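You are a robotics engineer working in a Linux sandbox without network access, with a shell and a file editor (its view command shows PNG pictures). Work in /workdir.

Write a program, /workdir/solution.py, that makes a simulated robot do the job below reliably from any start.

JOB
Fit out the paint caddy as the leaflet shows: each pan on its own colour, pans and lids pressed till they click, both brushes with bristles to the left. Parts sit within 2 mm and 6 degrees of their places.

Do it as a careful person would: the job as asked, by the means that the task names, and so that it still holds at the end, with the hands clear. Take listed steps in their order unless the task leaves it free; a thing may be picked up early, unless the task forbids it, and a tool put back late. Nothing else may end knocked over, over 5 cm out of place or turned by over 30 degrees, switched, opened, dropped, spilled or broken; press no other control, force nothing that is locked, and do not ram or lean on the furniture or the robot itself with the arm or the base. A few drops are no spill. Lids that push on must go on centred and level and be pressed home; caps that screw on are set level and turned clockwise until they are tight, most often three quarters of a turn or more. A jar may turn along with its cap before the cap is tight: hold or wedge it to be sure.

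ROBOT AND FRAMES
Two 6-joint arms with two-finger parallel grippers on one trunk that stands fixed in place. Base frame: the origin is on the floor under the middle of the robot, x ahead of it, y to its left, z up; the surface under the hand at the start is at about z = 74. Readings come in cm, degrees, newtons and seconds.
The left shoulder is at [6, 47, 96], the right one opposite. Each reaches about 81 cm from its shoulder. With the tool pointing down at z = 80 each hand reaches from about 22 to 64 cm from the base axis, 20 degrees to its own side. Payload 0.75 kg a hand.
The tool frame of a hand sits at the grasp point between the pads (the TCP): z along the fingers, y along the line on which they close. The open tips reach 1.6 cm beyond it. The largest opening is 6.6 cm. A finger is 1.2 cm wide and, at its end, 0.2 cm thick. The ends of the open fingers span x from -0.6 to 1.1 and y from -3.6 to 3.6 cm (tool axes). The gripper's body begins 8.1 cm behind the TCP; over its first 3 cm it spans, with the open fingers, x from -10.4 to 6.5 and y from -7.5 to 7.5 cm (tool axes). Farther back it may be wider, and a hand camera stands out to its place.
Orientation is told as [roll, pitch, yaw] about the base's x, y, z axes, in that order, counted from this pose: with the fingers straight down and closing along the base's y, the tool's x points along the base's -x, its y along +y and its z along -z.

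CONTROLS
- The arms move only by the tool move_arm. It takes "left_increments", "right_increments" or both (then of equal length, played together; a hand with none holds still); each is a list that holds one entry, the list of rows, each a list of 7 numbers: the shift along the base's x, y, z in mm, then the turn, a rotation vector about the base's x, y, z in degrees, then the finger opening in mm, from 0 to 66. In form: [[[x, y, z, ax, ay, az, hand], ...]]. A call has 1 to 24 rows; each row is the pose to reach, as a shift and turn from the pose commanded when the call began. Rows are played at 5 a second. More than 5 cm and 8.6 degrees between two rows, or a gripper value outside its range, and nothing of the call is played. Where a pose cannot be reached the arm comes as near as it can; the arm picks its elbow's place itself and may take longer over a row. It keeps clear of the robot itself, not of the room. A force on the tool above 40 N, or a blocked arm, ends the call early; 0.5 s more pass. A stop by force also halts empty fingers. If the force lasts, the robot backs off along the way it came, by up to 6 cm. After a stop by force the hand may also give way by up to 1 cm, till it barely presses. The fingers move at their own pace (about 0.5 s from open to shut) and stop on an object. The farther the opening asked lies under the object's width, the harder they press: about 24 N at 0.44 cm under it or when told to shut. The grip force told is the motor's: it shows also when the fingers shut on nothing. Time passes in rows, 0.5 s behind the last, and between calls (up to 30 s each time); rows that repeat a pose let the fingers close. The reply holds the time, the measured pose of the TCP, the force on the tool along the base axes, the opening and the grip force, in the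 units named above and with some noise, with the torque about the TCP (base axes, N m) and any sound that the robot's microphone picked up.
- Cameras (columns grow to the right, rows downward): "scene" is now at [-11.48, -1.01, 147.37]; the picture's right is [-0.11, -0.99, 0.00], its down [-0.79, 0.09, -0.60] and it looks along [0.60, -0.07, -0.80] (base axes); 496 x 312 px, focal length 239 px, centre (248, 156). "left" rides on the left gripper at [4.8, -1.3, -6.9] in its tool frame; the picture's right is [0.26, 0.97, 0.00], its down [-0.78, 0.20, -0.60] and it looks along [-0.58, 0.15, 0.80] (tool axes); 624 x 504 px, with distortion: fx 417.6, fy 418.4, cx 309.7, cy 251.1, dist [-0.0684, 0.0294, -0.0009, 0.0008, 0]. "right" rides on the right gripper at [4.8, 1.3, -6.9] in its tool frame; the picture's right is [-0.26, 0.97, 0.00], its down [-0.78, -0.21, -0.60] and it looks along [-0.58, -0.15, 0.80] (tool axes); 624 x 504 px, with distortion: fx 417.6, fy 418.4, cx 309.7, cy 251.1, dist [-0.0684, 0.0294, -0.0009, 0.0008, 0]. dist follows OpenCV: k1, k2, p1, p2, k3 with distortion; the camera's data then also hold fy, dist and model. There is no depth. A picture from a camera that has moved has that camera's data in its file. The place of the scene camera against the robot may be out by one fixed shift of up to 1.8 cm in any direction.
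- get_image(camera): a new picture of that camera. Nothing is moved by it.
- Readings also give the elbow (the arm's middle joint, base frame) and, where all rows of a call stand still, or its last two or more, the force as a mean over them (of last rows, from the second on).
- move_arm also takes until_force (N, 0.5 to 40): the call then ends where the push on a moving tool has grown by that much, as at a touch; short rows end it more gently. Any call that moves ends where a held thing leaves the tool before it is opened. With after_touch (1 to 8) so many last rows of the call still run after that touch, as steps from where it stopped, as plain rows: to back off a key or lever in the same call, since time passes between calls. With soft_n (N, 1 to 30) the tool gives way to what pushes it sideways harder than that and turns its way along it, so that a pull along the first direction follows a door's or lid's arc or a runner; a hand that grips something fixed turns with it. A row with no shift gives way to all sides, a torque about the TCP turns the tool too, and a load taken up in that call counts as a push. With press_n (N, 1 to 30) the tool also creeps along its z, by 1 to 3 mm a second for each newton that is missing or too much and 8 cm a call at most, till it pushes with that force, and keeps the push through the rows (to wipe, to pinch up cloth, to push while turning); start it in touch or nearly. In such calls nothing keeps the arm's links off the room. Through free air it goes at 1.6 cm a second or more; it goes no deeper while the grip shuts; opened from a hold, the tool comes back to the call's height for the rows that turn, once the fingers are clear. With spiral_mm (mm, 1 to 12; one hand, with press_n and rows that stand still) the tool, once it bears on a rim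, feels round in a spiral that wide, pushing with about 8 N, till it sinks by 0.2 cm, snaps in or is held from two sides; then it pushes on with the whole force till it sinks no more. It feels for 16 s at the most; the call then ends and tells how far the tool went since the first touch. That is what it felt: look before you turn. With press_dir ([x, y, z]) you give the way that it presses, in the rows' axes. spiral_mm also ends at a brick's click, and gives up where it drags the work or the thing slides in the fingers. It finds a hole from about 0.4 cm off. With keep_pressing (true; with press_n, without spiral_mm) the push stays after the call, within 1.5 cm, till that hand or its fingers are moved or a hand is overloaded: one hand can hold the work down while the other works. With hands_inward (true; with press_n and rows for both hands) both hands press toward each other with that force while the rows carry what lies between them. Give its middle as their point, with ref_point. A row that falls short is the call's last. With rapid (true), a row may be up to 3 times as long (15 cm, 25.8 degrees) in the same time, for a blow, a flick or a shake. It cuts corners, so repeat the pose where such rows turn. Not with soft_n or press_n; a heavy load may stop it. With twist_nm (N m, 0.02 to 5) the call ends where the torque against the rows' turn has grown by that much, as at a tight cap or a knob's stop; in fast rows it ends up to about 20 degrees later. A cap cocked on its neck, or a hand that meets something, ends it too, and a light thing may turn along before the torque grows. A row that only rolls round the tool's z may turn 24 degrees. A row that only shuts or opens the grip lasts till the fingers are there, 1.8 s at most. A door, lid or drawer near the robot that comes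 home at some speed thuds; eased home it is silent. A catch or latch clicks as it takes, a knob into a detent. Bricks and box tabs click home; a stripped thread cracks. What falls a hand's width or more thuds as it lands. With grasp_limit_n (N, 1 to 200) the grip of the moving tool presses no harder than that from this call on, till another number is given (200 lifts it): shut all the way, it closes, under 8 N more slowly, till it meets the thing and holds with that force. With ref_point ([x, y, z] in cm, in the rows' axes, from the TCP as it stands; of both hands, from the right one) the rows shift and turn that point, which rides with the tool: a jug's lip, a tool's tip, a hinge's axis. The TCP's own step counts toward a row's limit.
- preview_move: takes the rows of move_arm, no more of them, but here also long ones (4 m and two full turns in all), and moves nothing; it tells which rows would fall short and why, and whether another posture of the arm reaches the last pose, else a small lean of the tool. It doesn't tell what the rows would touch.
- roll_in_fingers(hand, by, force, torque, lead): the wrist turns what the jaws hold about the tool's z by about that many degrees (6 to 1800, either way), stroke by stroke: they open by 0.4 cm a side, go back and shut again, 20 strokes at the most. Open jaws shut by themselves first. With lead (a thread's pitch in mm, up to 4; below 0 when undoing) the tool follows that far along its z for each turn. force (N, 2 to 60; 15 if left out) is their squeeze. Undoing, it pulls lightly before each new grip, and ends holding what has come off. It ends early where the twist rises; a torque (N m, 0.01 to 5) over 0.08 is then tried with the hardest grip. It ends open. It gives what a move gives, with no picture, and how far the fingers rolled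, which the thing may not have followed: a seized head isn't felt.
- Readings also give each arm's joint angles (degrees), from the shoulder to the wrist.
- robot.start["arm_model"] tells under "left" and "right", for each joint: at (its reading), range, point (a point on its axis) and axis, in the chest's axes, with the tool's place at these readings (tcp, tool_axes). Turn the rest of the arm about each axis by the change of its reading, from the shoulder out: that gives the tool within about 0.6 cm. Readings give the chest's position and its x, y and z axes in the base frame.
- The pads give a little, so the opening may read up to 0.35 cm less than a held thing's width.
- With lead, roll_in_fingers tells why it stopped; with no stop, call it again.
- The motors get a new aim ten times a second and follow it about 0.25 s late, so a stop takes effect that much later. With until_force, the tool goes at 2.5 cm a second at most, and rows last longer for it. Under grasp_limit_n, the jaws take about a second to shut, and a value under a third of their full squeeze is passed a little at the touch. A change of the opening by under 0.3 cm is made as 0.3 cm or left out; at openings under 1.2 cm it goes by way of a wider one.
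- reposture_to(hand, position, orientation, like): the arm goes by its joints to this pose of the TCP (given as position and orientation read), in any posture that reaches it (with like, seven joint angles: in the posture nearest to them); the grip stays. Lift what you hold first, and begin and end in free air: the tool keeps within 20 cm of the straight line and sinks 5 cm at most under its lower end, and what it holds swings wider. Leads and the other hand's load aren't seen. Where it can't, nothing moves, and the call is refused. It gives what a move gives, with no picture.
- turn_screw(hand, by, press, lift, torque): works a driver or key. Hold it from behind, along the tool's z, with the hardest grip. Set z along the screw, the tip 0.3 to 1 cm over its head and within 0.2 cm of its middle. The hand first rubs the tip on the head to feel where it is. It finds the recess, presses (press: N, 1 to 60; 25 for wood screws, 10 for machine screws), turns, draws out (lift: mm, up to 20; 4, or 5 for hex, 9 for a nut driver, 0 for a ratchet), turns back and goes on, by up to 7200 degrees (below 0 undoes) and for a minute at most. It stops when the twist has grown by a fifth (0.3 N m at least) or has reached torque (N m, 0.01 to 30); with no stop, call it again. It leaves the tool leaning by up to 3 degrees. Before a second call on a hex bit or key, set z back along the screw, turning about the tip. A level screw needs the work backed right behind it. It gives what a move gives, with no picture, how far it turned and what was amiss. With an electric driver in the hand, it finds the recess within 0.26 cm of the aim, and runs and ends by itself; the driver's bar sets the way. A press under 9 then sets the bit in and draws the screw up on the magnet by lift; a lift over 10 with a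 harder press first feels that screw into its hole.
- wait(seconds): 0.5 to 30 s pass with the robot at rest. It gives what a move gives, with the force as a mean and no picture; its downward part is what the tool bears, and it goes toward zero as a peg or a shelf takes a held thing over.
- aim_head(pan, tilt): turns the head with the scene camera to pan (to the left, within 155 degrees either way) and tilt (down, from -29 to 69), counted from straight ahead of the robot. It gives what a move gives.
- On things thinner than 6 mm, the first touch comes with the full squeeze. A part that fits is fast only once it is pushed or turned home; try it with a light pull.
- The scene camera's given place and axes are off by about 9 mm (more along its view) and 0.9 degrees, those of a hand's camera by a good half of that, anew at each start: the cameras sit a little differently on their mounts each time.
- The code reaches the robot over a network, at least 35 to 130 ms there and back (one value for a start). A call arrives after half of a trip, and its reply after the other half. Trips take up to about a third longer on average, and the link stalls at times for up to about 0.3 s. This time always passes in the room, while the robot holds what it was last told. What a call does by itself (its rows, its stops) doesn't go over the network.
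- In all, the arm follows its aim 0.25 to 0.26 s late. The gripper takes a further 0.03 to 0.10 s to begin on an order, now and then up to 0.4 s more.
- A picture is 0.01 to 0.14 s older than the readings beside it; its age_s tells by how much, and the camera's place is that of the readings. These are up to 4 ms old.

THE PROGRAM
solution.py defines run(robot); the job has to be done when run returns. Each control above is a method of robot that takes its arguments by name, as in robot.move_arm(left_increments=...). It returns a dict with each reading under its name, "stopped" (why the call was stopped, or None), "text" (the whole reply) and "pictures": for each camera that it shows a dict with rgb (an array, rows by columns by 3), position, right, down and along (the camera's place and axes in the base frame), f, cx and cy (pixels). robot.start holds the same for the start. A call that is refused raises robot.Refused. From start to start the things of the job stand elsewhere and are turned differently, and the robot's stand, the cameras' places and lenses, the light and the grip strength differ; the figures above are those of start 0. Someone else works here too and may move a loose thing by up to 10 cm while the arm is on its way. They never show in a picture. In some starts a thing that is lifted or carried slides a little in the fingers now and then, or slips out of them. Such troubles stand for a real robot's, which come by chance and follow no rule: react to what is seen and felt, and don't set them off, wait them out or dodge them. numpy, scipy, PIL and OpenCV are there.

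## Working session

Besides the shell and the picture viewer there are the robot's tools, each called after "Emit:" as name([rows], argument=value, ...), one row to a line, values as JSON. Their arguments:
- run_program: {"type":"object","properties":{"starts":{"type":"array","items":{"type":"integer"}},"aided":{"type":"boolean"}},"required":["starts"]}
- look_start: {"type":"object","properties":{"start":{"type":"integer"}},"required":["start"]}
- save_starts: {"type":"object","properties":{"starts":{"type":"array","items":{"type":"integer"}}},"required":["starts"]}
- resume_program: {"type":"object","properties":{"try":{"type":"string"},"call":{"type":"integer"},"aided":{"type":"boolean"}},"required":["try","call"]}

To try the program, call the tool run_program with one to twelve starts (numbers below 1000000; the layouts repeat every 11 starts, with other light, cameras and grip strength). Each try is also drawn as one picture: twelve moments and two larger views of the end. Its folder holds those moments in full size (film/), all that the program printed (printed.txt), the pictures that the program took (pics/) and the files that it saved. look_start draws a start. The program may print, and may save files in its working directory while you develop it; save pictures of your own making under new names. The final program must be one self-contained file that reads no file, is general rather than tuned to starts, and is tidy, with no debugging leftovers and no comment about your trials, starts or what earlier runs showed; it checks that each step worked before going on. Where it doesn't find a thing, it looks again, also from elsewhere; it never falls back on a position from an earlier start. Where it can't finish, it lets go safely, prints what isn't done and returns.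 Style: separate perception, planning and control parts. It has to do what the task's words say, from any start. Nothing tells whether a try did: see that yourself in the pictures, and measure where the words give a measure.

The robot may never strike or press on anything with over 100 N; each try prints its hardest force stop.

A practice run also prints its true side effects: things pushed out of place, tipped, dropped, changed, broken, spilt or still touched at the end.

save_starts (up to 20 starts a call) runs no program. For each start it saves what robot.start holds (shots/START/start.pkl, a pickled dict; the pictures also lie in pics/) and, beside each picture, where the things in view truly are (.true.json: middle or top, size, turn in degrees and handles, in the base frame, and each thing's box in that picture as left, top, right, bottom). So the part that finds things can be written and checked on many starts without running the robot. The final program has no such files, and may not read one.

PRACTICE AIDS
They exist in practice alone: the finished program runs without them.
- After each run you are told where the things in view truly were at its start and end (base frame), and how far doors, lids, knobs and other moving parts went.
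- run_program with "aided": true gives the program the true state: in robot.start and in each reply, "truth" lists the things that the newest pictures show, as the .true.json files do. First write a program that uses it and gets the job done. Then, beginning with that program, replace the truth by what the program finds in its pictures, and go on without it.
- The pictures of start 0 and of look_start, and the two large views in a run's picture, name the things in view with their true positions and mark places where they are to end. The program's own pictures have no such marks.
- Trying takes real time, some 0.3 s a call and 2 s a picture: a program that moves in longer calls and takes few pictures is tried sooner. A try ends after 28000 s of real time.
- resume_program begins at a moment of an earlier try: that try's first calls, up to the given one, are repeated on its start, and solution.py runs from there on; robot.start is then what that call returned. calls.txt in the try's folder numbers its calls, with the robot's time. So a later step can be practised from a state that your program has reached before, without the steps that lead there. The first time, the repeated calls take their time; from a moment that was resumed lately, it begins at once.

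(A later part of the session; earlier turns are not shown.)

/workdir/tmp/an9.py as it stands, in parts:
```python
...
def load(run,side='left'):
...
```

```bash
cd /workdir; ls; ls runs; wc -l src/*.py dev/*.py; cat build.sh; cat src/a_head.py
```

```text
build.sh
dev
pics
runs
shots
solution.py
src
start0
tmp
002_start1
003_start0
004_start0
005_start0
006_start0
008_start9
009_start9
010_start9
011_start9
012_start9
013_start9
014_start9
015_start9
   96 src/a_head.py
  167 src/b_shapes.py
  184 src/c_view.py
  167 src/f_arm.py
  614 dev/core.py
   21 dev/dbg.py
  100 dev/lib.py
   23 dev/vis.py
   66 dev/xp.py
 1438 total
#!/bin/bash
cd /workdir; cat src/[a-z]_*.py > dev/core.py
"""Fits out the paint caddy as its leaflet shows.

Parts of this file: geometry, shapes of the things, perception, arm control, planning, the job.
Lengths are in cm and angles in degrees; poses are 4 x 4 matrices.
"""
from dataclasses import dataclass

import cv2
import numpy as np
from scipy.optimize import least_squares
from scipy.spatial.transform import Rotation

# ======================================================================================
# Geometry
# ======================================================================================

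UP = np.array([0.0, 0.0, 1.0])
TOOL_DOWN = np.diag([-1.0, 1.0, -1.0])


def turn(vector):
    return Rotation.from_rotvec(vector, degrees=True).as_matrix()


def turn_of(matrix):
    return Rotation.from_matrix(matrix[:3, :3]).as_rotvec(degrees=True)


def pose(position=(0, 0, 0), rotation=None):
    out = np.eye(4)
    out[:3, 3] = position
    if rotation is not None:
        out[:3, :3] = rotation
    return out


def flat_pose(x, y, z, yaw):
    return pose((x, y, z), turn([0, 0, yaw]))


def nudge(six):
    """The pose for a shift followed by a rotation vector."""
    return pose(six[:3], turn(six[3:]))


def inverse(t):
    return pose(-t[:3, :3].T @ t[:3, 3], t[:3, :3].T)


def carry(t, points):
    return np.asarray(points, float) @ t[:3, :3].T + t[:3, 3]


def shifted(t, shift):
    return pose(t[:3, 3] + shift, t[:3, :3])


def gap(start, goal):
    """Shift and rotation vector from one pose to another, in the axes both are given in."""
    return np.r_[goal[:3, 3] - start[:3, 3], turn_of(goal[:3, :3] @ start[:3, :3].T)]


def advanced(t, six):
    return pose(t[:3, 3] + six[:3], turn(six[3:]) @ t[:3, :3])


def hand_pose(position, yaw, lean=(0, 0, 0)):
    """The tool pointing down with its camera behind it as seen along the yaw, then turned by the lean."""
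    return pose(position, turn(lean) @ turn([0, 0, yaw]) @ TOOL_DOWN)


def yaw_of(t):
    return np.degrees(np.arctan2(t[1, 0], t[0, 0]))


def tilt_of(t):
    return np.degrees(np.arccos(np.clip(t[2, 2], -1, 1)))


def wrapped(angle, period=360.0):
    return (angle + period / 2) % period - period / 2


def unit(v):
    return v / (np.linalg.norm(v, axis=-1, keepdims=True) + 1e-12)


def heading(angle):
    angle = np.radians(angle)
    return np.stack([np.cos(angle), np.sin(angle), 0 * angle], -1)


def box_corners(low, high):
    return np.array([(x, y, z) for x in (low[0], high[0]) for y in (low[1], high[1]) for z in (low[2], high[2])])
```

```bash
cd /workdir; cat src/b_shapes.py src/c_view.py
```

```text
# ======================================================================================
# Shapes of the things
# ======================================================================================

TABLE_Z = 74.0
BOARD = np.array([15.6, 9.25])          # half sizes; the caddy's frame lies in its top face
BOARD_THICK = 1.6
RECESS = 0.5                            # depth of slots and wells
SLOT = np.array([1.04, 1.63])
LABEL = np.array([0.81, 1.39])
WELL_RADIUS = 2.04
PAN = np.array([1.0, 1.6])
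PAN_HEIGHT = 1.55
PAINT = np.array([0.88, 1.48])
PAN_BAND = (0.55, 1.35)
COLOURS = ["white", "yellow", "orange", "red", "pink", "purple", "blue", "teal", "green", "gold", "brown", "black"]
SLOTS = {name: np.array([-13.3 + 2.9 * (i % 6), 5.95 if i < 6 else -0.05]) for i, name in enumerate(COLOURS)}
WELLS = {"dish": [(6.4, -1.75), (12.2, -1.75)], "cup": [(6.4, 5.75), (12.2, 5.75)]}

# Colours as they show when the table top shows as "table".
PALETTE = dict(
    table=(170, 170, 170), wood=(112, 72, 52), wall=(62, 40, 30), floor=(150, 152, 160), rim=(190, 195, 210),
    white=(190, 190, 205), yellow=(190, 160, 30), orange=(190, 100, 35), red=(155, 25, 36), pink=(185, 105, 145),
    purple=(70, 32, 115), blue=(36, 62, 170), teal=(36, 128, 145), green=(55, 120, 52), gold=(145, 120, 58),
    brown=(85, 52, 44), black=(30, 31, 35), finger=(35, 36, 40))
DARK_LEVEL = 15.0


def tone(colour):
    return np.log(np.asarray(PALETTE[colour] if isinstance(colour, str) else colour, np.float32) + DARK_LEVEL)


@dataclass
class Edges:
    """Points on a thing's edges, with the way along and across each and the step in tone across it."""
    points: np.ndarray
    along: np.ndarray
    across: np.ndarray
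    step: np.ndarray

    def where(self, keep):
        return Edges(self.points[keep], self.along[keep], self.across[keep], self.step[keep])

    def moved(self, t):
        return Edges(carry(t, self.points), self.along @ t[:3, :3].T, self.across @ t[:3, :3].T, self.step)

    def facing(self, eye):
        """How far the eye stands out to the outer side of each level edge, for each cm of its height."""
        sight = eye - self.points
        return (sight * self.across).sum(1) / np.maximum(sight[:, 2], 0.1)


def joined(parts):
    return Edges(*(np.concatenate([getattr(p, name) for p in parts]) for name in ("points", "along", "across", "step")))


def make_edges(points, along, across, inner, outer):
    points = np.asarray(points, float)
    return Edges(points, *(np.broadcast_to(np.asarray(v, float), points.shape)
                           for v in (along, across, tone(outer) - tone(inner))))


def line_edges(start, end, across, inner, outer, spacing):
    start, end = np.array(start, float), np.array(end, float)
    count = max(2, int(np.linalg.norm(end - start) / spacing) + 1)
    return make_edges(np.linspace(start, end, count), unit(end - start), across, inner, outer)


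def rectangle_edges(middle, half, z, inner, outer, spacing=0.3, corner=0.15):
    sides = []
    for out in np.array([(1, 0, 0), (-1, 0, 0), (0, 1, 0), (0, -1, 0)], float):
        centre = np.r_[middle, z] + out * np.r_[half, 0]
        run = np.cross(UP, out) * np.r_[half - corner, 0]
        sides.append(line_edges(centre - run, centre + run, out, inner, outer, spacing))
    return joined(sides)


def circle_edges(middle, radius, z, inner, outer, count=48):
    out = heading(np.arange(count) * 360.0 / count)
    return make_edges(np.r_[middle, z] + radius * out, np.cross(UP, out), out, inner, outer)


def hidden_by_boxes(points, eye, boxes):
    """Which lines of sight from the points to the eye pass through one of the (low, high) boxes."""
    hidden = np.zeros(len(points), bool)
    sight = eye - points + 1e-9
    for low, high in boxes:
        a, b = (np.asarray(low) - points) / sight, (np.asarray(high) - points) / sight
        enter, leave = np.minimum(a, b).max(1), np.maximum(a, b).min(1)
        hidden |= (enter < leave) & (leave > 0) & (enter < 1)
    return hidden


def grid(middle, half, z, count):
    x, y = np.meshgrid(np.linspace(-half[0], half[0], count[0]), np.linspace(-half[1], half[1], count[1]))
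    return np.c_[x.ravel() + middle[0], y.ravel() + middle[1], np.full(x.size, z)]


def pan_edges(colour, eye):
    """The borders of a pan's paint and of the band round its sides; its frame lies in its underside."""
    parts = [rectangle_edges((0, 0), PAINT, PAN_HEIGHT, colour, "rim", 0.2)]
    for z, way, other in ((PAN_BAND[0], -1, "floor"), (PAN_BAND[1], 1, "rim")):
        ring = rectangle_edges((0, 0), PAN, z, colour, other, 0.2)
        ring = ring.where(ring.facing(eye) > 0.25)
        parts.append(Edges(ring.points, ring.along, ring.across * 0 + way * UP, ring.step))
    return joined(parts)


def caddy_edges(eye, seated=(), boxes=()):
    """The caddy's edges that show from the eye, with the pans that are seated and boxes round other things on it."""
    rim = rectangle_edges((0, 0), BOARD, 0, "wood", "table", 0.5, 0.3)
    foot = rectangle_edges((0, 0), BOARD, -BOARD_THICK, "wall", "table", 0.7, 0.3)
    parts = [rim.where(rim.facing(eye) < -0.03), foot.where(foot.facing(eye) > 0.2)]
    for colour, middle in SLOTS.items():
        if colour in seated:
            continue
        floor = [rectangle_edges(middle, SLOT, -RECESS, "floor", "wall")]
        if colour != "white":
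            floor.append(rectangle_edges(middle, LABEL, -RECESS, colour, "floor", corner=0.3))
        floor = joined(floor)
        passing = floor.points + (eye - floor.points) * RECESS / (eye[2] + RECESS)
        parts.append(floor.where((np.abs(passing[:, :2] - middle) - SLOT).max(1) < -0.08))
        near = rectangle_edges(middle, SLOT, 0, "floor", "wood")
        far = rectangle_edges(middle, SLOT, 0, "wall", "wood")
        over_label = rectangle_edges(middle, SLOT, 0, colour, "wood", corner=0.6)
        slant = near.facing(eye) * RECESS
        parts += [near.where((slant > 0.01) & (slant < 0.14)), far.where(slant < -0.15)]
        if colour not in ("brown", "orange"):
            parts.append(over_label.where(over_label.facing(eye) * RECESS > 0.3))
    for middle in WELLS["dish"] + WELLS["cup"]:
        lip = circle_edges(middle, WELL_RADIUS, 0, "wall", "wood")
        bottom = circle_edges(middle, WELL_RADIUS, -RECESS, "wood", "wall")
        parts += [lip.where(lip.facing(eye) < -0.25), bottom.where(bottom.facing(eye) < -0.25)]
    pans = {colour: (np.r_[SLOTS[colour] - PAN - 0.08, 0], np.r_[SLOTS[colour] + PAN + 0.08, PAN_HEIGHT - RECESS + 0.05])
            for colour in seated}
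    edges = joined(parts)
    parts = [edges.where(~hidden_by_boxes(edges.points, eye, list(pans.values()) + list(boxes)))]
    for colour in seated:
        if colour != "white":
            top = rectangle_edges(SLOTS[colour], PAINT, PAN_HEIGHT - RECESS, colour, "rim")
            parts.append(top.where(~hidden_by_boxes(top.points, eye, boxes)))
    return joined(parts)


def caddy_patches(seated=()):
    """Points inside the caddy's coloured areas and round it, and their tones."""
    patches = [(grid(SLOTS[c], LABEL * 0.6, PAN_HEIGHT - RECESS if c in seated else -RECESS, (3, 4)), c) for c in COLOURS]
    patches += [(grid((-6, y), (8.5, 0), 0, (20, 1)), "wood") for y in (2.95, -3.0)]
    patches += [(grid((9.3, 0), (5.5, 8), 0, (6, 8)), "wood"),
                (rectangle_edges((0, 0), BOARD - 0.5, 0, "wood", "wood", 1.0).points, "wood"),
                (rectangle_edges((0, 0), BOARD + 1.0, -BOARD_THICK / 2, "wood", "wood", 1.0).points, "table")]
    return coloured(patches)


def coloured(patches):
    return (np.concatenate([points for points, _ in patches]),
            np.concatenate([np.tile(tone(colour), (len(points), 1)) for points, colour in patches]))


def finger_hulls(opening):
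    """Convex bodies, in the tool's frame, that hold the fingers."""
    blade = [(x, y, 1.6) for x in (-0.6, 0.6) for y in (0, 0.2)] + \
            [(x, y, -4.6) for x in (-1.7, 2.5) for y in (0, 1.75)]
    root = box_corners((-1.7, 0, -6.0), (3.0, 2.0, -4.0))
    return [(np.array(body) + (0, opening / 2, 0)) * (1, side, 1) for side in (-1, 1) for body in (blade, root)]


# ======================================================================================
# Perception: pictures, and fitting a shape to one
# ======================================================================================

def table_colour(rgb):
    """The colour of the lit table top in a picture that shows much of it."""
    pixels = cv2.resize(rgb, None, fx=0.25, fy=0.25, interpolation=cv2.INTER_AREA).reshape(-1, 3).astype(float)
    red, green, blue = pixels.T + 1
    pale = pixels[(red / green < 1.4) & (green / blue < 1.55) & (green / blue > 1.0) & (green > 60)]
    if len(pale) < 200:
        return None
    low, high = np.percentile(pale[:, 1], [45, 85])
    return np.median(pale[(pale[:, 1] >= low) & (pale[:, 1] <= high)], axis=0)


def chroma(tones):
    return tones - tones.mean(-1, keepdims=True)


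def camera_pose(picture):
    axes = np.array([picture["right"], picture["down"], picture["along"]], float).T
    return pose(picture["position"], Rotation.from_matrix(axes).as_matrix())


class View:
    """One picture, with its colours evened out by the table's, and the camera's lens and pose."""

    def __init__(self, picture, white):
        self.rgb = picture["rgb"].astype(np.float32) * (np.float32(PALETTE["table"]) / np.float32(white))
        self.smooth = cv2.GaussianBlur(self.rgb, (0, 0), 0.8)
        self.pose = camera_pose(picture)
        self.focal = np.array([picture["f"], picture.get("fy", picture["f"])], float)
        self.centre = np.array([picture["cx"], picture["cy"]], float) - 0.5
        self.dist = np.array(picture.get("dist", np.zeros(5)), float)
        self.clear = np.zeros(self.rgb.shape[:2], np.uint8)
        self.clear[3:-3, 3:-3] = 1

    @property
    def eye(self):
        return self.pose[:3, 3]

    def project(self, points):
        local = (np.asarray(points, float) - self.eye) @ self.pose[:3, :3]
        depth = np.maximum(local[..., 2], 0.05)
        x, y = local[..., 0] / depth, local[..., 1] / depth
        r2 = np.minimum(x * x + y * y, 1.5)
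        k1, k2, p1, p2, k3 = self.dist
        gain = 1 + r2 * (k1 + r2 * (k2 + r2 * k3))
        x0, y0 = np.clip(x, -1.2, 1.2), np.clip(y, -1.2, 1.2)
        bent = np.stack([x * gain + 2 * p1 * x0 * y0 + p2 * (r2 + 2 * x0 * x0),
                         y * gain + p1 * (r2 + 2 * y0 * y0) + 2 * p2 * x0 * y0], -1)
        return bent * self.focal + self.centre

    def rays(self, pixels):
        lens = np.array([[self.focal[0], 0, self.centre[0]], [0, self.focal[1], self.centre[1]], [0, 0, 1]])
        flat = cv2.undistortPoints(np.asarray(pixels, float).reshape(-1, 1, 2), lens, self.dist).reshape(-1, 2)
        return unit(np.c_[flat, np.ones(len(flat))] @ self.pose[:3, :3].T)

    def on_level(self, pixels, z):
        rays = self.rays(pixels)
        return self.eye + rays * ((z - self.eye[2]) / np.minimum(rays[:, 2], -1e-3))[:, None]

    def blank(self, corners, margin=7):
        """Leaves out the part of the picture that a convex body covers."""
        corners = np.asarray(corners, float)
        share = np.linspace(0, 1, 6)[:, None, None, None]
        points = (corners[None, :, None] * share + corners[None, None] * (1 - share)).reshape(-1, 3)
        points = points[(points - self.eye) @ self.pose[:3, 2] > 0.4]
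        if len(points) > 2:
            hull = cv2.convexHull(self.project(points).round().astype(np.int32))
            cv2.fillConvexPoly(self.clear, hull, 0)
            cv2.polylines(self.clear, [hull], True, 0, 2 * margin + 1)

    def sample(self, image, pixels, how=cv2.INTER_LINEAR):
        pixels = np.asarray(pixels, np.float32)
        table = pixels.reshape(-1, pixels.shape[-2], 2)
        values = cv2.remap(image, table[..., 0], table[..., 1], how, borderMode=cv2.BORDER_CONSTANT)
        return values.reshape(pixels.shape[:-1] + image.shape[2:])

    def shows(self, pixels):
        return self.sample(self.clear, pixels, cv2.INTER_NEAREST) > 0


@dataclass
class Fit:
    """A thing's pose in one picture, the share and number of its edge points that agree, and the pose's covariance."""
    pose: np.ndarray
    share: float = 0.0
    count: int = 0
    covariance: np.ndarray = None


def edge_lines(view, edges):
    """Where the edge points fall in the picture, and the way across the edge there."""
    pixels = view.project(edges.points)
    along = unit(view.project(edges.points + 0.01 * edges.along) - pixels)
    normal = np.c_[along[:, 1], -along[:, 0]]
    outward = view.project(edges.points + 0.01 * edges.across) - pixels
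    return pixels, normal * np.sign((normal * outward).sum(1) + 1e-12)[:, None]


def find_edges(view, edges, pixels, normal, reach):
    """Looks across each edge for its step in tone. Gives how far off it lies, and whether there is one."""
    offsets = np.arange(-reach - 2, reach + 2.1, 0.5)
    profile = view.sample(view.smooth, pixels[:, None] + offsets[None, :, None] * normal[:, None]) + DARK_LEVEL
    level = profile.mean(1, keepdims=True)
    level = 0.5 * (level + level.mean(2, keepdims=True))
    size = np.linalg.norm(edges.step, axis=1)
    signal = (profile / level * unit(edges.step)[:, None]).sum(2)
    rise, offsets = signal[:, 5:] - signal[:, :-5], (offsets[5:] + offsets[:-5]) / 2
    inner = rise[:, 1:-1]
    peaks = np.where((inner >= rise[:, :-2]) & (inner >= rise[:, 2:]), inner, 0)
    merit = np.minimum(peaks, 0.7 * size[:, None]) * (1 - 0.45 * (offsets[1:-1] / (reach + 1)) ** 2) + 0.05 * peaks
    row, best = np.arange(len(pixels)), merit.argmax(1) + 1
    before, top, after = rise[row, best - 1], rise[row, best], rise[row, best + 1]
    offset = offsets[best] + 0.25 * np.clip((before - after) / np.minimum(before - 2 * top + after, -1e-6), -1, 1)
    return offset, peaks[row, best - 1] > np.maximum(0.2 * size, 0.05)


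def fit_edges(view, shape, start, prior, reaches=(8, 6, 4, 3, 2), anchor=None):
    """Moves a shape, from the start pose on, till its edges lie on the picture's.

    shape(eye) gives the edges that show from a point in the thing's own frame. The prior tells how far
    (cm along and degrees about the base's axes) the pose may lie from the anchor, or else from the start.
    """
    anchor = start if anchor is None else anchor
    current, weight = start, np.diag(1 / np.asarray(prior, float) ** 2)
    fit = Fit(start)
    for reach in reaches:
        own = shape(carry(inverse(current), view.eye))
        if len(own.points):
            own = own.where(view.shows(view.project(carry(current, own.points))))
        if len(own.points) < 8:
            return Fit(start)
        pixels, normal = edge_lines(view, own.moved(current))
        offset, found = find_edges(view, own, pixels, normal, reach)
        target = pixels + offset[:, None] * normal
        for _ in range(4):
            points = carry(current, own.points)
            pixels = view.project(points)
            miss = ((target - pixels) * normal).sum(1)
            slope = np.stack([((view.project(points + 0.01 * axis) - pixels) * normal).sum(1) * 100 for axis in np.eye(3)], 1)
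            jacobian = np.c_[slope, np.cross(points - current[:3, 3], slope) * np.pi / 180]
            trust = found / (1 + (miss / (0.25 * reach)) ** 2) ** 2
            information = (jacobian.T * trust) @ jacobian + weight
            current = advanced(current, np.linalg.solve(
                information, (jacobian.T * trust) @ miss + weight @ gap(current, anchor)))
        agree = found & (np.abs(miss) < 1.2)
        fit = Fit(current, agree.mean(), int(agree.sum()), np.linalg.inv(information))
    return fit


def match_patches(view, patches, start, span, spins=(0,), scales=(1,), stride=3):
    """The pose, within span pixels of the start, at which a thing's coloured patches suit the picture best."""
    points, wanted = patches
    small = cv2.resize(view.rgb, None, fx=1 / stride, fy=1 / stride, interpolation=cv2.INTER_AREA)
    clear = cv2.resize(view.clear, small.shape[1::-1], interpolation=cv2.INTER_NEAREST) > 0
    seen = np.log(small + DARK_LEVEL)
    kinds, which = np.unique(wanted, axis=0, return_inverse=True)
    steps = int(np.ceil(span / stride))
    gains = np.zeros((len(kinds), seen.shape[0] + 4 * steps + 2, seen.shape[1] + 4 * steps + 2), np.float32)
    pad = 2 * steps + 1
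    for k, kind in enumerate(kinds):
        darker = (seen - kind).mean(2)
        off = np.linalg.norm(chroma(seen - kind), axis=2) + 0.4 * np.maximum(np.abs(darker + 0.25) - 0.5, 0)
        gains[k, pad:-pad, pad:-pad] = np.where(clear, np.clip(1 - off / (0.2 + 0.25 * np.linalg.norm(chroma(kind))), -0.6, 1), 0)
    best = (-np.inf, start)
    for spin in spins:
        for scale in scales:
            trial = pose(view.eye + (start[:3, 3] - view.eye) * scale, turn([0, 0, spin]) @ start[:3, :3])
            cells = ((view.project(carry(trial, points)) + 0.5) / stride).astype(int) + pad
            inside = ((cells >= steps) & (cells < np.array(gains.shape[:0:-1]) - steps)).all(1)
            score = np.zeros((2 * steps + 1, 2 * steps + 1), np.float32)
            for (x, y), k in zip(cells[inside], which.ravel()[inside]):
                score += gains[k, y - steps:y + steps + 1, x - steps:x + steps + 1]
            if inside.any() and score.max() > best[0]:
                shift = (np.array(np.unravel_index(score.argmax(), score.shape))[::-1] - steps) * stride
                middle = view.project(carry(trial, points[inside]).mean(0))
                old, new = view.rays([middle, middle + shift])
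                swing = turn(np.degrees(np.cross(old, new)))
                best = (score.max(), pose(view.eye + swing @ (trial[:3, 3] - view.eye), swing @ trial[:3, :3]))
    return best[1], best[0]
```

```bash
cd /workdir; cat src/f_arm.py; cat dev/xp.py dev/lib.py dev/dbg.py; cat solution.py
```

```text
# ======================================================================================
# Control: the arms
# ======================================================================================

JOINTS = [0, 1, 3, 4, 5, 6]
PLAY = np.array([0.15, 0.85, 0.5, 0.2, 0.2, 0.17])      # how far friction lets each joint trail its command
ROWS_PER_CALL = 22


class Trouble(Exception):
    """A step could not be done."""


class Chain:
    """An arm's six joints: from their angles to the tool's pose and back."""

    def __init__(self, start, side):
        model = start["arm_model"][side]
        chest = pose(start["chest position"], np.array(start["chest axes"]).T)
        self.zero = np.array(model["at"])[JOINTS]
        self.limits = np.array(model["range"])[JOINTS]
        self.points = carry(chest, np.array(model["point"])[JOINTS])
        self.axes = unit(np.array(model["axis"])[JOINTS] @ chest[:3, :3].T)
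        self.tool = chest @ pose(model["tcp"], np.array(model["tool_axes"]).T)
        self.tool[:3, :3] = Rotation.from_matrix(self.tool[:3, :3]).as_matrix()
        self.shoulder = self.points[1]

    def links(self, angles):
        turns = turn(self.axes * (angles - self.zero)[:, None])
        links = [np.eye(4)]
        for rotation, point in zip(turns, self.points):
            links.append(links[-1] @ pose(point - rotation @ point, rotation))
        return np.array(links)

    def forward(self, angles):
        return self.links(angles)[-1] @ self.tool

    def motion(self, angles):
        """The tool's pose, and its shift and turn for a degree of each joint."""
        links = self.links(angles)
        tool = links[-1] @ self.tool
        axes = np.einsum("nij,nj->ni", links[:-1, :3, :3], self.axes)
        points = np.einsum("nij,nj->ni", links[:-1, :3, :3], self.points) + links[:-1, :3, 3]
        return tool, np.c_[np.cross(axes, tool[:3, 3] - points) * np.pi / 180, axes].T

    def solve(self, goal, seed):
        """The angles nearest to the seed that give this pose, or None."""
        angles = np.array(seed, float)
        for _ in range(50):
            tool, jacobian = self.motion(angles)
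            miss = gap(tool, goal)
            if np.abs(miss).max() < 1e-4:
                return angles
            step = np.linalg.solve(jacobian.T @ jacobian + 1e-5 * np.eye(6), jacobian.T @ miss)
            angles += step * min(1.0, 25 / np.abs(step).max())
        return None

    def posture(self, goal):
        """The angles, elbow up and clear of the joints' ends, for a pose with the fingers pointing downward."""
        wrist = goal[:3, 3] - 20 * goal[:3, 2] - self.shoulder
        if not 18 < np.linalg.norm(wrist) < 59.9:
            return None
        bearing = np.degrees(np.arctan2(wrist[1], wrist[0]))
        way = np.sign(self.axes[0, 2])
        roll = wrapped(bearing - yaw_of(goal[:3, :3] @ TOOL_DOWN))
        angles = self.solve(goal, [way * bearing, 30, 80, 0, 70, way * roll])
        if angles is None:
            return None
        angles = wrapped(angles)
        inside = (angles > self.limits[:, 0] + 5) & (angles < self.limits[:, 1] - 5)
        return angles if inside.all() and angles[2] > 22 and angles[4] > 12 else None


class Arm:
    """Moves one arm and takes its camera's pictures. Poses are true ones, as far as the arm is calibrated."""

    def __init__(self, robot, side):
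        self.robot, self.side = robot, side
        self.chain = Chain(robot.start, side)
        self.offsets = np.zeros(6)
        self.lead = np.zeros(6)
        self.opening = 6.6
        self.take_reading(robot.start)
        picture = robot.start["pictures"][side]
        self.white = table_colour(picture["rgb"])
        self.read_mount = inverse(self.chain.forward(self.read_angles)) @ camera_pose(picture)
        self.mount = self.read_mount

    def take_reading(self, reply):
        self.reply = reply
        rotation = Rotation.from_euler("xyz", reply[self.side + "_orientation"], degrees=True).as_matrix() @ TOOL_DOWN
        rough = np.array(reply[self.side + "_joint angles"])[JOINTS]
        exact = self.chain.solve(pose(reply[self.side + "_position"], rotation), rough)
        self.read_angles = rough if exact is None else exact
        self.width = reply[self.side + "_grip_width"]

    @property
    def angles(self):
        return self.read_angles + self.offsets

    @property
    def pose(self):
        return self.chain.forward(self.angles)

    def reaches(self, goal):
        return self.chain.posture(goal) is not None

    def look(self):
        picture = self.robot.get_image(camera=self.side)["pictures"][self.side]
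        view = View(picture, self.white)
        angles = self.chain.solve(view.pose @ inverse(self.read_mount), self.read_angles)
        view.read_angles = self.read_angles if angles is None else angles
        view.tool = self.chain.forward(view.read_angles + self.offsets)
        view.pose = view.tool @ self.mount
        for hull in finger_hulls(self.width):
            view.blank(carry(view.tool, hull), self.finger_margin)
        return view

    finger_margin = 22

    def path_to(self, goal, stride):
        """Joint angles along a straight line to the goal, with the tool turning as its joints allow."""
        start, last = self.pose, self.chain.posture(goal)
        if last is None:
            raise Trouble(f"the {self.side} arm cannot reach {goal[:3, 3].round(1)}")
        share = np.linspace(0, 1, 13)
        turns = [self.chain.forward(self.angles + (last - self.angles) * s) for s in share]
        swing = max(np.linalg.norm(gap(a, b)[3:]) for a, b in zip(turns, turns[1:])) * 12
        count = int(np.ceil(max(np.linalg.norm(gap(start, goal)[:3]) / stride, swing / 6, 1)))
        path = []
        for s in np.arange(1, count + 1) / count:
            plain = self.angles + (last - self.angles) * s
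            straight = pose(start[:3, 3] + (goal[:3, 3] - start[:3, 3]) * s, self.chain.forward(plain)[:3, :3])
            exact = self.chain.solve(straight, plain)
            path.append(plain if exact is None else exact)
        return path

    def follow(self, path, opening=None, rest=0, **options):
        """Plays the joint angles; each command leads its joint by the play that friction takes up."""
        self.opening = self.opening if opening is None else opening
        for first in range(0, len(path), ROWS_PER_CALL):
            part = path[first:first + ROWS_PER_CALL]
            before = self.angles
            origin = self.chain.forward(before - self.offsets + self.lead)
            rows = []
            for angles in part:
                self.lead = np.where(np.abs(angles - before) > 0.02 / len(part), np.sign(angles - before) * PLAY, self.lead)
                rows.append(gap(origin, self.chain.forward(angles - self.offsets + self.lead)))
                before = angles
            reply = self.play(rows + rows[-1:] * min(rest, 2), **options)
            if reply["stopped"]:
                break
        return self.reply

    def move(self, goal, opening=None, stride=3.0, **options):
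        return self.follow(self.path_to(goal, stride), opening, **options)

    def play(self, steps, **options):
        rows = [[float(v) for v in (*step[:3] * 10, *step[3:], self.opening * 10)] for step in np.asarray(steps, float)]
        self.take_reading(self.robot.move_arm(**{self.side + "_increments": [rows]}, **options))
        return self.reply

    def set_opening(self, opening, **options):
        self.opening = opening
        return self.play(np.zeros((3, 6)), **options)


"""experiment helpers"""
import sys; sys.path.insert(0,'/workdir/dev')
from core import *
import pickle
from lib import Log, truth
np.set_printoptions(precision=2,suppress=True,linewidth=220)
def extra(o): return [x for x in o['text'].split('\n') if not x.startswith(('t:','left_','right_','chest','head','left joints','right joints'))]
def calibrate(arm,sights,caddy):
    def res(v):
        r=[]; C=flat_pose(caddy[0,3]+v[12],caddy[1,3]+v[13],75.6,yaw_of(caddy)+v[14]); M=arm.read_mount@nudge(v[6:12])
        for q,rel in sights:
            e=gap(arm.chain.forward(q+v[:6]),C@inverse(rel)@inverse(M)); r.append(e*[25,25,25,10,10,10])
        return np.r_[np.ravel(r),v[:6]/2.5,v[6:9]/.7,v[9:12]/.6,v[12:15]/[.05,.05,.4]]
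    r=least_squares(res,np.zeros(15),loss='soft_l1',f_scale=1.5); v=r.x
    arm.offsets=v[:6]; arm.mount=arm.read_mount@nudge(v[6:12])
    print('calib',arm.side,len(sights),v,np.abs(r.fun[:-15].reshape(-1,6)).mean(0)/[2.5,2.5,2.5,10,10,10])
    return flat_pose(caddy[0,3]+v[12],caddy[1,3]+v[13],75.6,yaw_of(caddy)+v[14])
def view_poses(arm,caddy,n,seed=0):
    rng=np.random.default_rng(seed); out=[]
    while len(out)<n:
        tgt=carry(caddy,[rng.uniform(-11,0),rng.uniform(0,6),0]); d=tgt-arm.chain.shoulder; az=np.degrees(np.arctan2(d[1],d[0]))
        T=hand_pose((0,0,0),az+rng.uniform(-110,110),turn([0,0,az])@[rng.uniform(-10,10),-rng.uniform(-10,30),0])
        T[:3,3]=tgt-T[:3,:3]@np.array([-.58,0,.8])*rng.uniform(6,22)+T[:3,:3]@[1.5,0,0]
        if T[2,3]>82 and arm.reaches(T): out.append(T)
    return sorted(out,key=lambda T:arm.chain.posture(T)[5])
def quick_calib(arm,caddy,n=10):
    sights=[]
    for T in view_poses(arm,caddy,n):
        arm.move(T); v=arm.look()
        S,sc=match_patches(v,caddy_patches(),caddy,70,(-4,0,4),(.93,1,1.07))
        f=fit_edges(v,caddy_edges,S,[2,2,2,5,5,5],(12,9,7,5,4,3,2))
        if f.share>.7: sights.append((v.read_angles,inverse(v.pose)@f.pose))
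    return calibrate(arm,sights,caddy)
def tpose(t,z=None): return flat_pose(t['centre'][0],t['centre'][1],t['foot_top_z'][0] if z is None else z,t['yaw'])
def settle(arm,T,n=2,tol=.1,**kw):
    arm.move(T,**kw)
    for i in range(n):
        if np.linalg.norm(gap(arm.pose,T)[:3])<tol: break
        arm.move(T)
    return gap(arm.pose,T)
def resumed(robot,run):
    s=dict(pickle.load(open(f'/workdir/runs/{run}/log.pkl','rb'))[0][2]); now=robot.start
    robot=Log(robot); robot.start=s; robot.log[0]=('start',{},s); arms=[Arm(robot,k) for k in('left','right')]
    for a in arms: a.take_reading(now); a.opening=6.6 if a.width>6.4 else 0
    return robot,arms
def show(tag,arm,name=None,ref=None):
    o=arm.reply; s=arm.side; t=''
    if name:
        tt=truth(o,name)
        t=[(x['centre'],x['yaw'],x['tilt'],x['foot_top_z']) for x in tt+truth(o,'caddy')]
    print(tag,'t',o['t'],'pose',(arm.pose[:3,3] if ref is None else gap(ref,arm.pose)),'F',o[s+'_wrist_force'],'w',o[s+'_grip_width'],o['stopped'],extra(o),t)
STIFF=np.array([2.4,2.4,2.3,1.,1.,1.])
def through(arm,poses,**kw):
    q=arm.angles; path=[]
    for T in poses: q=arm.chain.solve(T,q); path.append(q)
    return arm.follow(path,**kw)
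def jsteps(arm,dqs,**kw):
    q=arm.read_angles+arm.lead; o=arm.chain.forward(q)
    arm.lead=arm.lead+dqs[-1]
    before=arm.read_angles
    r=arm.play([gap(o,arm.chain.forward(q+d)) for d in dqs],**kw)
    arm.lead=arm.lead-(arm.read_angles-before)
    return r
def flex(arm,F):
    J=arm.chain.motion(arm.angles)[1][:3]*180/np.pi/100
    return J.T@np.array(F,float)/STIFF
import numpy as np, pickle, time
from scipy.spatial.transform import Rotation as Rot
R0=np.diag([-1.,1,-1])
def rpy(o): return Rot.from_euler('xyz',o,degrees=True).as_matrix()@R0
def rv(v): return Rot.from_rotvec(v,degrees=True).as_matrix()
def Rz(a): return rv([0,0,a])
class Log:
    """wraps robot, logs all calls"""
    def __init__(s,robot): s.r=robot; s.start=robot.start; s.Refused=robot.Refused; s.log=[('start',{},robot.start)]
    def __getattr__(s,n):
        def f(**kw):
            o=getattr(s.r,n)(**kw); s.log.append((n,kw,o)); return o
        return f
    def save(s): pickle.dump(s.log,open('log.pkl','wb'))
class Kin:
    def __init__(s,start,side):
        m=start['arm_model'][side]; idx=[0,1,3,4,5,6]
        C=np.array(start['chest axes']).T; c=np.array(start['chest position'])
        s.q0=np.array(m['at'])[idx]; s.rng=np.array(m['range'])[idx]
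        s.pt=np.array(m['point'])[idx]@C.T+c; s.ax=np.array(m['axis'])[idx]@C.T
        s.ax/=np.linalg.norm(s.ax,axis=1)[:,None]
        s.p0=C@np.array(m['tcp'])+c; s.R0=Rot.from_matrix(C@np.array(m['tool_axes']).T).as_matrix()
    def fk(s,q,jac=False):
        R=np.eye(3); t=np.zeros(3); A=[];P=[]
        for i in range(6):
            A.append(R@s.ax[i]); P.append(R@s.pt[i]+t)
            Ri=rv(s.ax[i]*(q[i]-s.q0[i])); t=t+R@(s.pt[i]-Ri@s.pt[i]); R=R@Ri
        p=R@s.p0+t; Rt=R@s.R0
        if not jac: return p,Rt
        A=np.array(A);P=np.array(P)
        return p,Rt,np.vstack([np.cross(A,p-P).T*np.pi/180,A.T])
    def ik(s,p,R,q):
        q=np.array(q,float)
        for it in range(60):
            pp,RR,J=s.fk(q,True)
            e=np.r_[p-pp,Rot.from_matrix(R@RR.T).as_rotvec(degrees=True)]
            if np.abs(e).max()<1e-5: break
            d=np.linalg.solve(J.T@J+1e-5*np.eye(6),J.T@e); q+=d*min(1,15/np.abs(d).max())
        return q,np.abs(e).max()
class Arm:
    def __init__(s,robot,side):
        s.r=robot; s.side=side; s.last=robot.start; s.kin=Kin(robot.start,side)
        s.p=np.array(robot.start[side+'_position']); s.R=rpy(robot.start[side+'_orientation']); s.g=66; s.quiet=False
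    @property
    def pos(s): return np.array(s.last[s.side+'_position'])
    @property
    def rot(s): return rpy(s.last[s.side+'_orientation'])
    @property
    def q(s): return np.array(s.last[s.side+'_joint angles'])[[0,1,3,4,5,6]]
    def go(s,p=None,R=None,g=None,n=None,hold=0,step=3.5,**kw):
        p=s.p if p is None else np.array(p,float); R=s.R if R is None else R
        g=s.g if g is None else g
        d=p-s.p; r=Rot.from_matrix(R@s.R.T).as_rotvec(degrees=True)
        n=n or int(max(1,np.ceil(np.linalg.norm(d)/step),np.ceil(np.linalg.norm(r)/8)))
        rows=[[*(d*10*(i+1)/n),*(r*(i+1)/n),g] for i in range(n)]
        rows+= [rows[-1]]*hold
        rows=[[float(x) for x in r] for r in rows]
        l=s.last=s.r.move_arm(**{s.side+'_increments':[rows]},**kw)
        s.p=p; s.R=R; s.g=g
        if isinstance(s.r,Log): l['cmd']=(s.side,p.copy(),R.copy())
        extra=[x for x in l['text'].split('\n') if not x.startswith(('t:','left_','right_','chest','head','left joints','right joints'))]
        if not s.quiet or extra: print(s.side,'cmd',p.round(2),'read',l[s.side+'_position'],l[s.side+'_orientation'],'F',l[s.side+'_wrist_force'],'w',l[s.side+'_grip_width'],l['stopped'],extra)
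        return l
    def pic(s):
        return s.r.get_image(camera=s.side)

class Arm2(Arm):
    """joint dead band compensated"""
    BAND=np.array([0.15,0.85,0.5,0.2,0.2,0.17])
    def __init__(s,robot,side):
        super().__init__(robot,side); s.c=np.zeros(6); s.band=s.BAND.copy(); s.upd()
    def upd(s):
        s.qr=s.kin.ik(s.pos,s.rot,s.q)[0]; s.qc=s.kin.ik(s.p,s.R,s.qr)[0]
    def to(s,p=None,R=None,g=None,n=None,hold=0,step=3.5,dead=0.02,learn=True,**kw):
        p=s.pos if p is None else np.array(p,float); R=s.rot if R is None else R; g=s.g if g is None else g
        p0,R0_=s.pos,s.rot; d=p-p0; r=Rot.from_matrix(R@R0_.T).as_rotvec(degrees=True)
        n=n or int(max(1,np.ceil(np.linalg.norm(d)/step),np.ceil(np.linalg.norm(r)/5.5)))
        if n>22:
            s.to(p0+d/2,rv(r/2)@R0_,g,step=step); return s.to(p,R,g,step=step,hold=hold,**kw)
        q=s.qr.copy(); lead=np.clip(s.qc+s.c-s.qr,-s.band,s.band); rows=[]; sg=np.zeros(6)
        for k in range(1,n+1):
            qn,e=s.kin.ik(p0+d*k/n,rv(r*k/n)@R0_,q)
            if e>0.01: print('IK fail',e)
            mv=np.abs(qn-q)>dead/n; sg=np.where(mv,np.sign(qn-q),sg); lead=np.where(mv,sg*s.band,lead); q=qn
            pc,Rc=s.kin.fk(q-s.c+lead)
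            rows.append([float(x) for x in(*((pc-s.p)*10),*Rot.from_matrix(Rc@s.R.T).as_rotvec(degrees=True),g)])
        rows+=[rows[-1]]*hold
        q0=s.qr.copy()
        l=s.last=s.r.move_arm(**{s.side+'_increments':[rows]},**kw)
        s.p,s.R,s.g=pc,Rc,g; s.upd(); l['cmd']=(s.side,pc,Rc); l['aim']=(p,R)
        if learn and not l['stopped']:
            e=s.qr-s.qc; moved=(s.qr-q0)*sg>0.06
            moved|=np.abs(s.qr-q0)>1
            s.c=np.where(moved,e+sg*s.band,np.clip(s.c,e-s.band,e+s.band))
            stuck=(~moved)&(sg!=0); s.c=np.where(stuck,e+sg*s.band,s.c)
        extra=[x for x in l['text'].split('\n') if not x.startswith(('t:','left_','right_','chest','head','left joints','right joints'))]
        if not s.quiet or extra: print(s.side,'aim',p.round(2),'err mm',((s.pos-p)*10).round(1),'deg',Rot.from_matrix(s.rot@R.T).as_rotvec(degrees=True).round(1),'dq',(q-q0).round(2),'qe',(s.qr-q).round(2),'F',l[s.side+'_wrist_force'],'w',l[s.side+'_grip_width'],l['stopped'],extra)
        return l
def truth(o,name):
    return [t for t in o.get('truth',[]) if name in t['name']]
from core import *
import pickle
np.set_printoptions(precision=2,suppress=True,linewidth=220)
def draw(view,shape,T,k=1.5,crop=None,col=(0,255,0),im=None):
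    if im is None:
        im=np.clip(view.rgb,0,255).astype(np.uint8).copy(); im[view.clear==0]=im[view.clear==0]//2+np.uint8([0,0,50])
        im=cv2.resize(im,None,fx=k,fy=k,interpolation=cv2.INTER_CUBIC)[:,:,::-1].copy()
    if shape is not None:
        e=shape(carry(inverse(T),view.eye)).moved(T)
        if len(e.points):
            px,n=edge_lines(view,e); off,ok=find_edges(view,e,px,n,2); sh=view.shows(px)
            for p,o,f,s in zip(px,off,ok,sh):
                if np.abs(p).max()<5000: cv2.circle(im,tuple((((p+.5)*k-.5)*16).round().astype(int)),16,(255,255,0) if not s else col if f and abs(o)<1.2 else (0,0,255),-1,cv2.LINE_AA,4)
    return im
def sheet(ims,cols,name='tmp/a.png'):
    ims=list(ims)
    h=max(i.shape[0] for i in ims); w=max(i.shape[1] for i in ims)
    ims=[cv2.copyMakeBorder(i,0,h-i.shape[0],0,w-i.shape[1],0) for i in ims]
    while len(ims)%cols: ims.append(ims[0]*0)
    cv2.imwrite('/workdir/'+name,np.vstack([np.hstack(ims[i:i+cols]) for i in range(0,len(ims),cols)]))
def toolpose(o,side): return pose(o[side+'_position'],Rotation.from_euler('xyz',o[side+'_orientation'],degrees=True).as_matrix()@TOOL_DOWN)
import sys; sys.path.insert(0,'/workdir/dev')
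from xp import *
def run(robot):
    o=robot.start
    robot,(L,A)=resumed(robot,'009_start9')
    try:
        L.offsets,L.mount,C=pickle.load(open('/workdir/runs/009_start9/cal.pkl','rb'))
        L.move(shifted(L.pose,[0,0,1])); L.look(); o=robot.log[-1][2]
        t=truth(o,'white')[0]; H=inverse(L.pose)@flat_pose(*t['centre'][:2],t['foot_top_z'][0],5); print(H)
        rng=np.random.default_rng(0)
        for k in range(8):
            L.look(); c=truth(robot.log[-1][2],'caddy')[0]; C=tpose(c,75.8)
            s=np.array([(1,1),(-1,-1),(1,-1),(-1,1)][k%4]); err=rng.uniform(-1,1,3)*[.03,.03,.3]
            S=C@flat_pose(*(SLOTS['white']+err[:2]),0,err[2]); a=np.r_[s*PAN,0]
            def at(off,z,w=1): return S@pose(a+np.r_[s*off,z],turn([-2*s[1]*w,3*s[0]*w,0]))@pose(-a)@inverse(H)
            L.move(at(-.2,1.2)); L.move(at(-.2,.5),stride=.3); show(f'above {s}',L,'white',at(0,0))
            L.move(at(-.2,-.15),stride=.15); show('   down',L,'white',at(0,0))
            jsteps(L,[flex(L,[0,0,-2])*u for u in (.5,1)]); show('   load',L,'white',at(0,0))
            for i in range(5):
                e=gap(L.pose,at(.1,0))
                if e[2]>.25: break
                J=L.chain.motion(L.angles)[1][:2][:,[0,4]]; d=np.zeros(6); d[[0,4]]=np.linalg.solve(J,e[:2])
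                for j in (0,4):
                    if L.lead[j]*np.sign(d[j])<PLAY[j]: d[j]+=np.sign(d[j])*PLAY[j]-L.lead[j]
                jsteps(L,[d*u for u in np.linspace(.2,1,5)]); show('   slide',L,'white',at(0,0))
            L.move(shifted(L.pose,[0,0,1.5]),stride=.4)
    finally: robot.save()
```

View /workdir/start0/pics/000_scene.png

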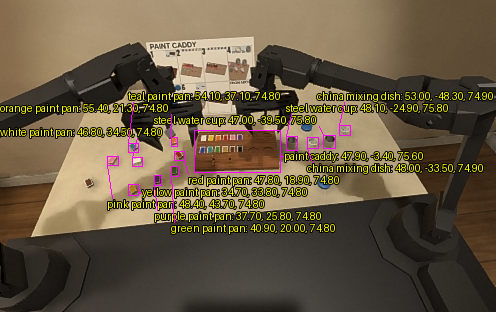

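```bash
cd /workdir; ls runs/003_start0/pics | head -50; python3 -c "
import json
for t in json.load(open('shots/0/pics/000_scene.true.json')): print(t)
" | head -40; ls shots/0/pics
```

```text
000_left.json
000_left.png
000_right.json
000_right.png
000_scene.json
000_scene.png
003_scene.json
003_scene.png
005_left.json
005_left.png
007_left.json
007_left.png
010_left.json
010_left.png
012_left.json
012_left.png
014_left.json
014_left.png
018_left.json
018_left.png
020_left.json
020_left.png
022_left.json
022_left.png
025_left.json
025_left.png
028_left.json
028_left.png
032_right.json
032_right.png
034_right.json
034_right.png
037_right.json
037_right.png
time_s
things
000_left.json
000_left.png
000_left.true.json
000_right.json
000_right.png
000_right.true.json
000_scene.json
000_scene.png
000_scene.true.json
```

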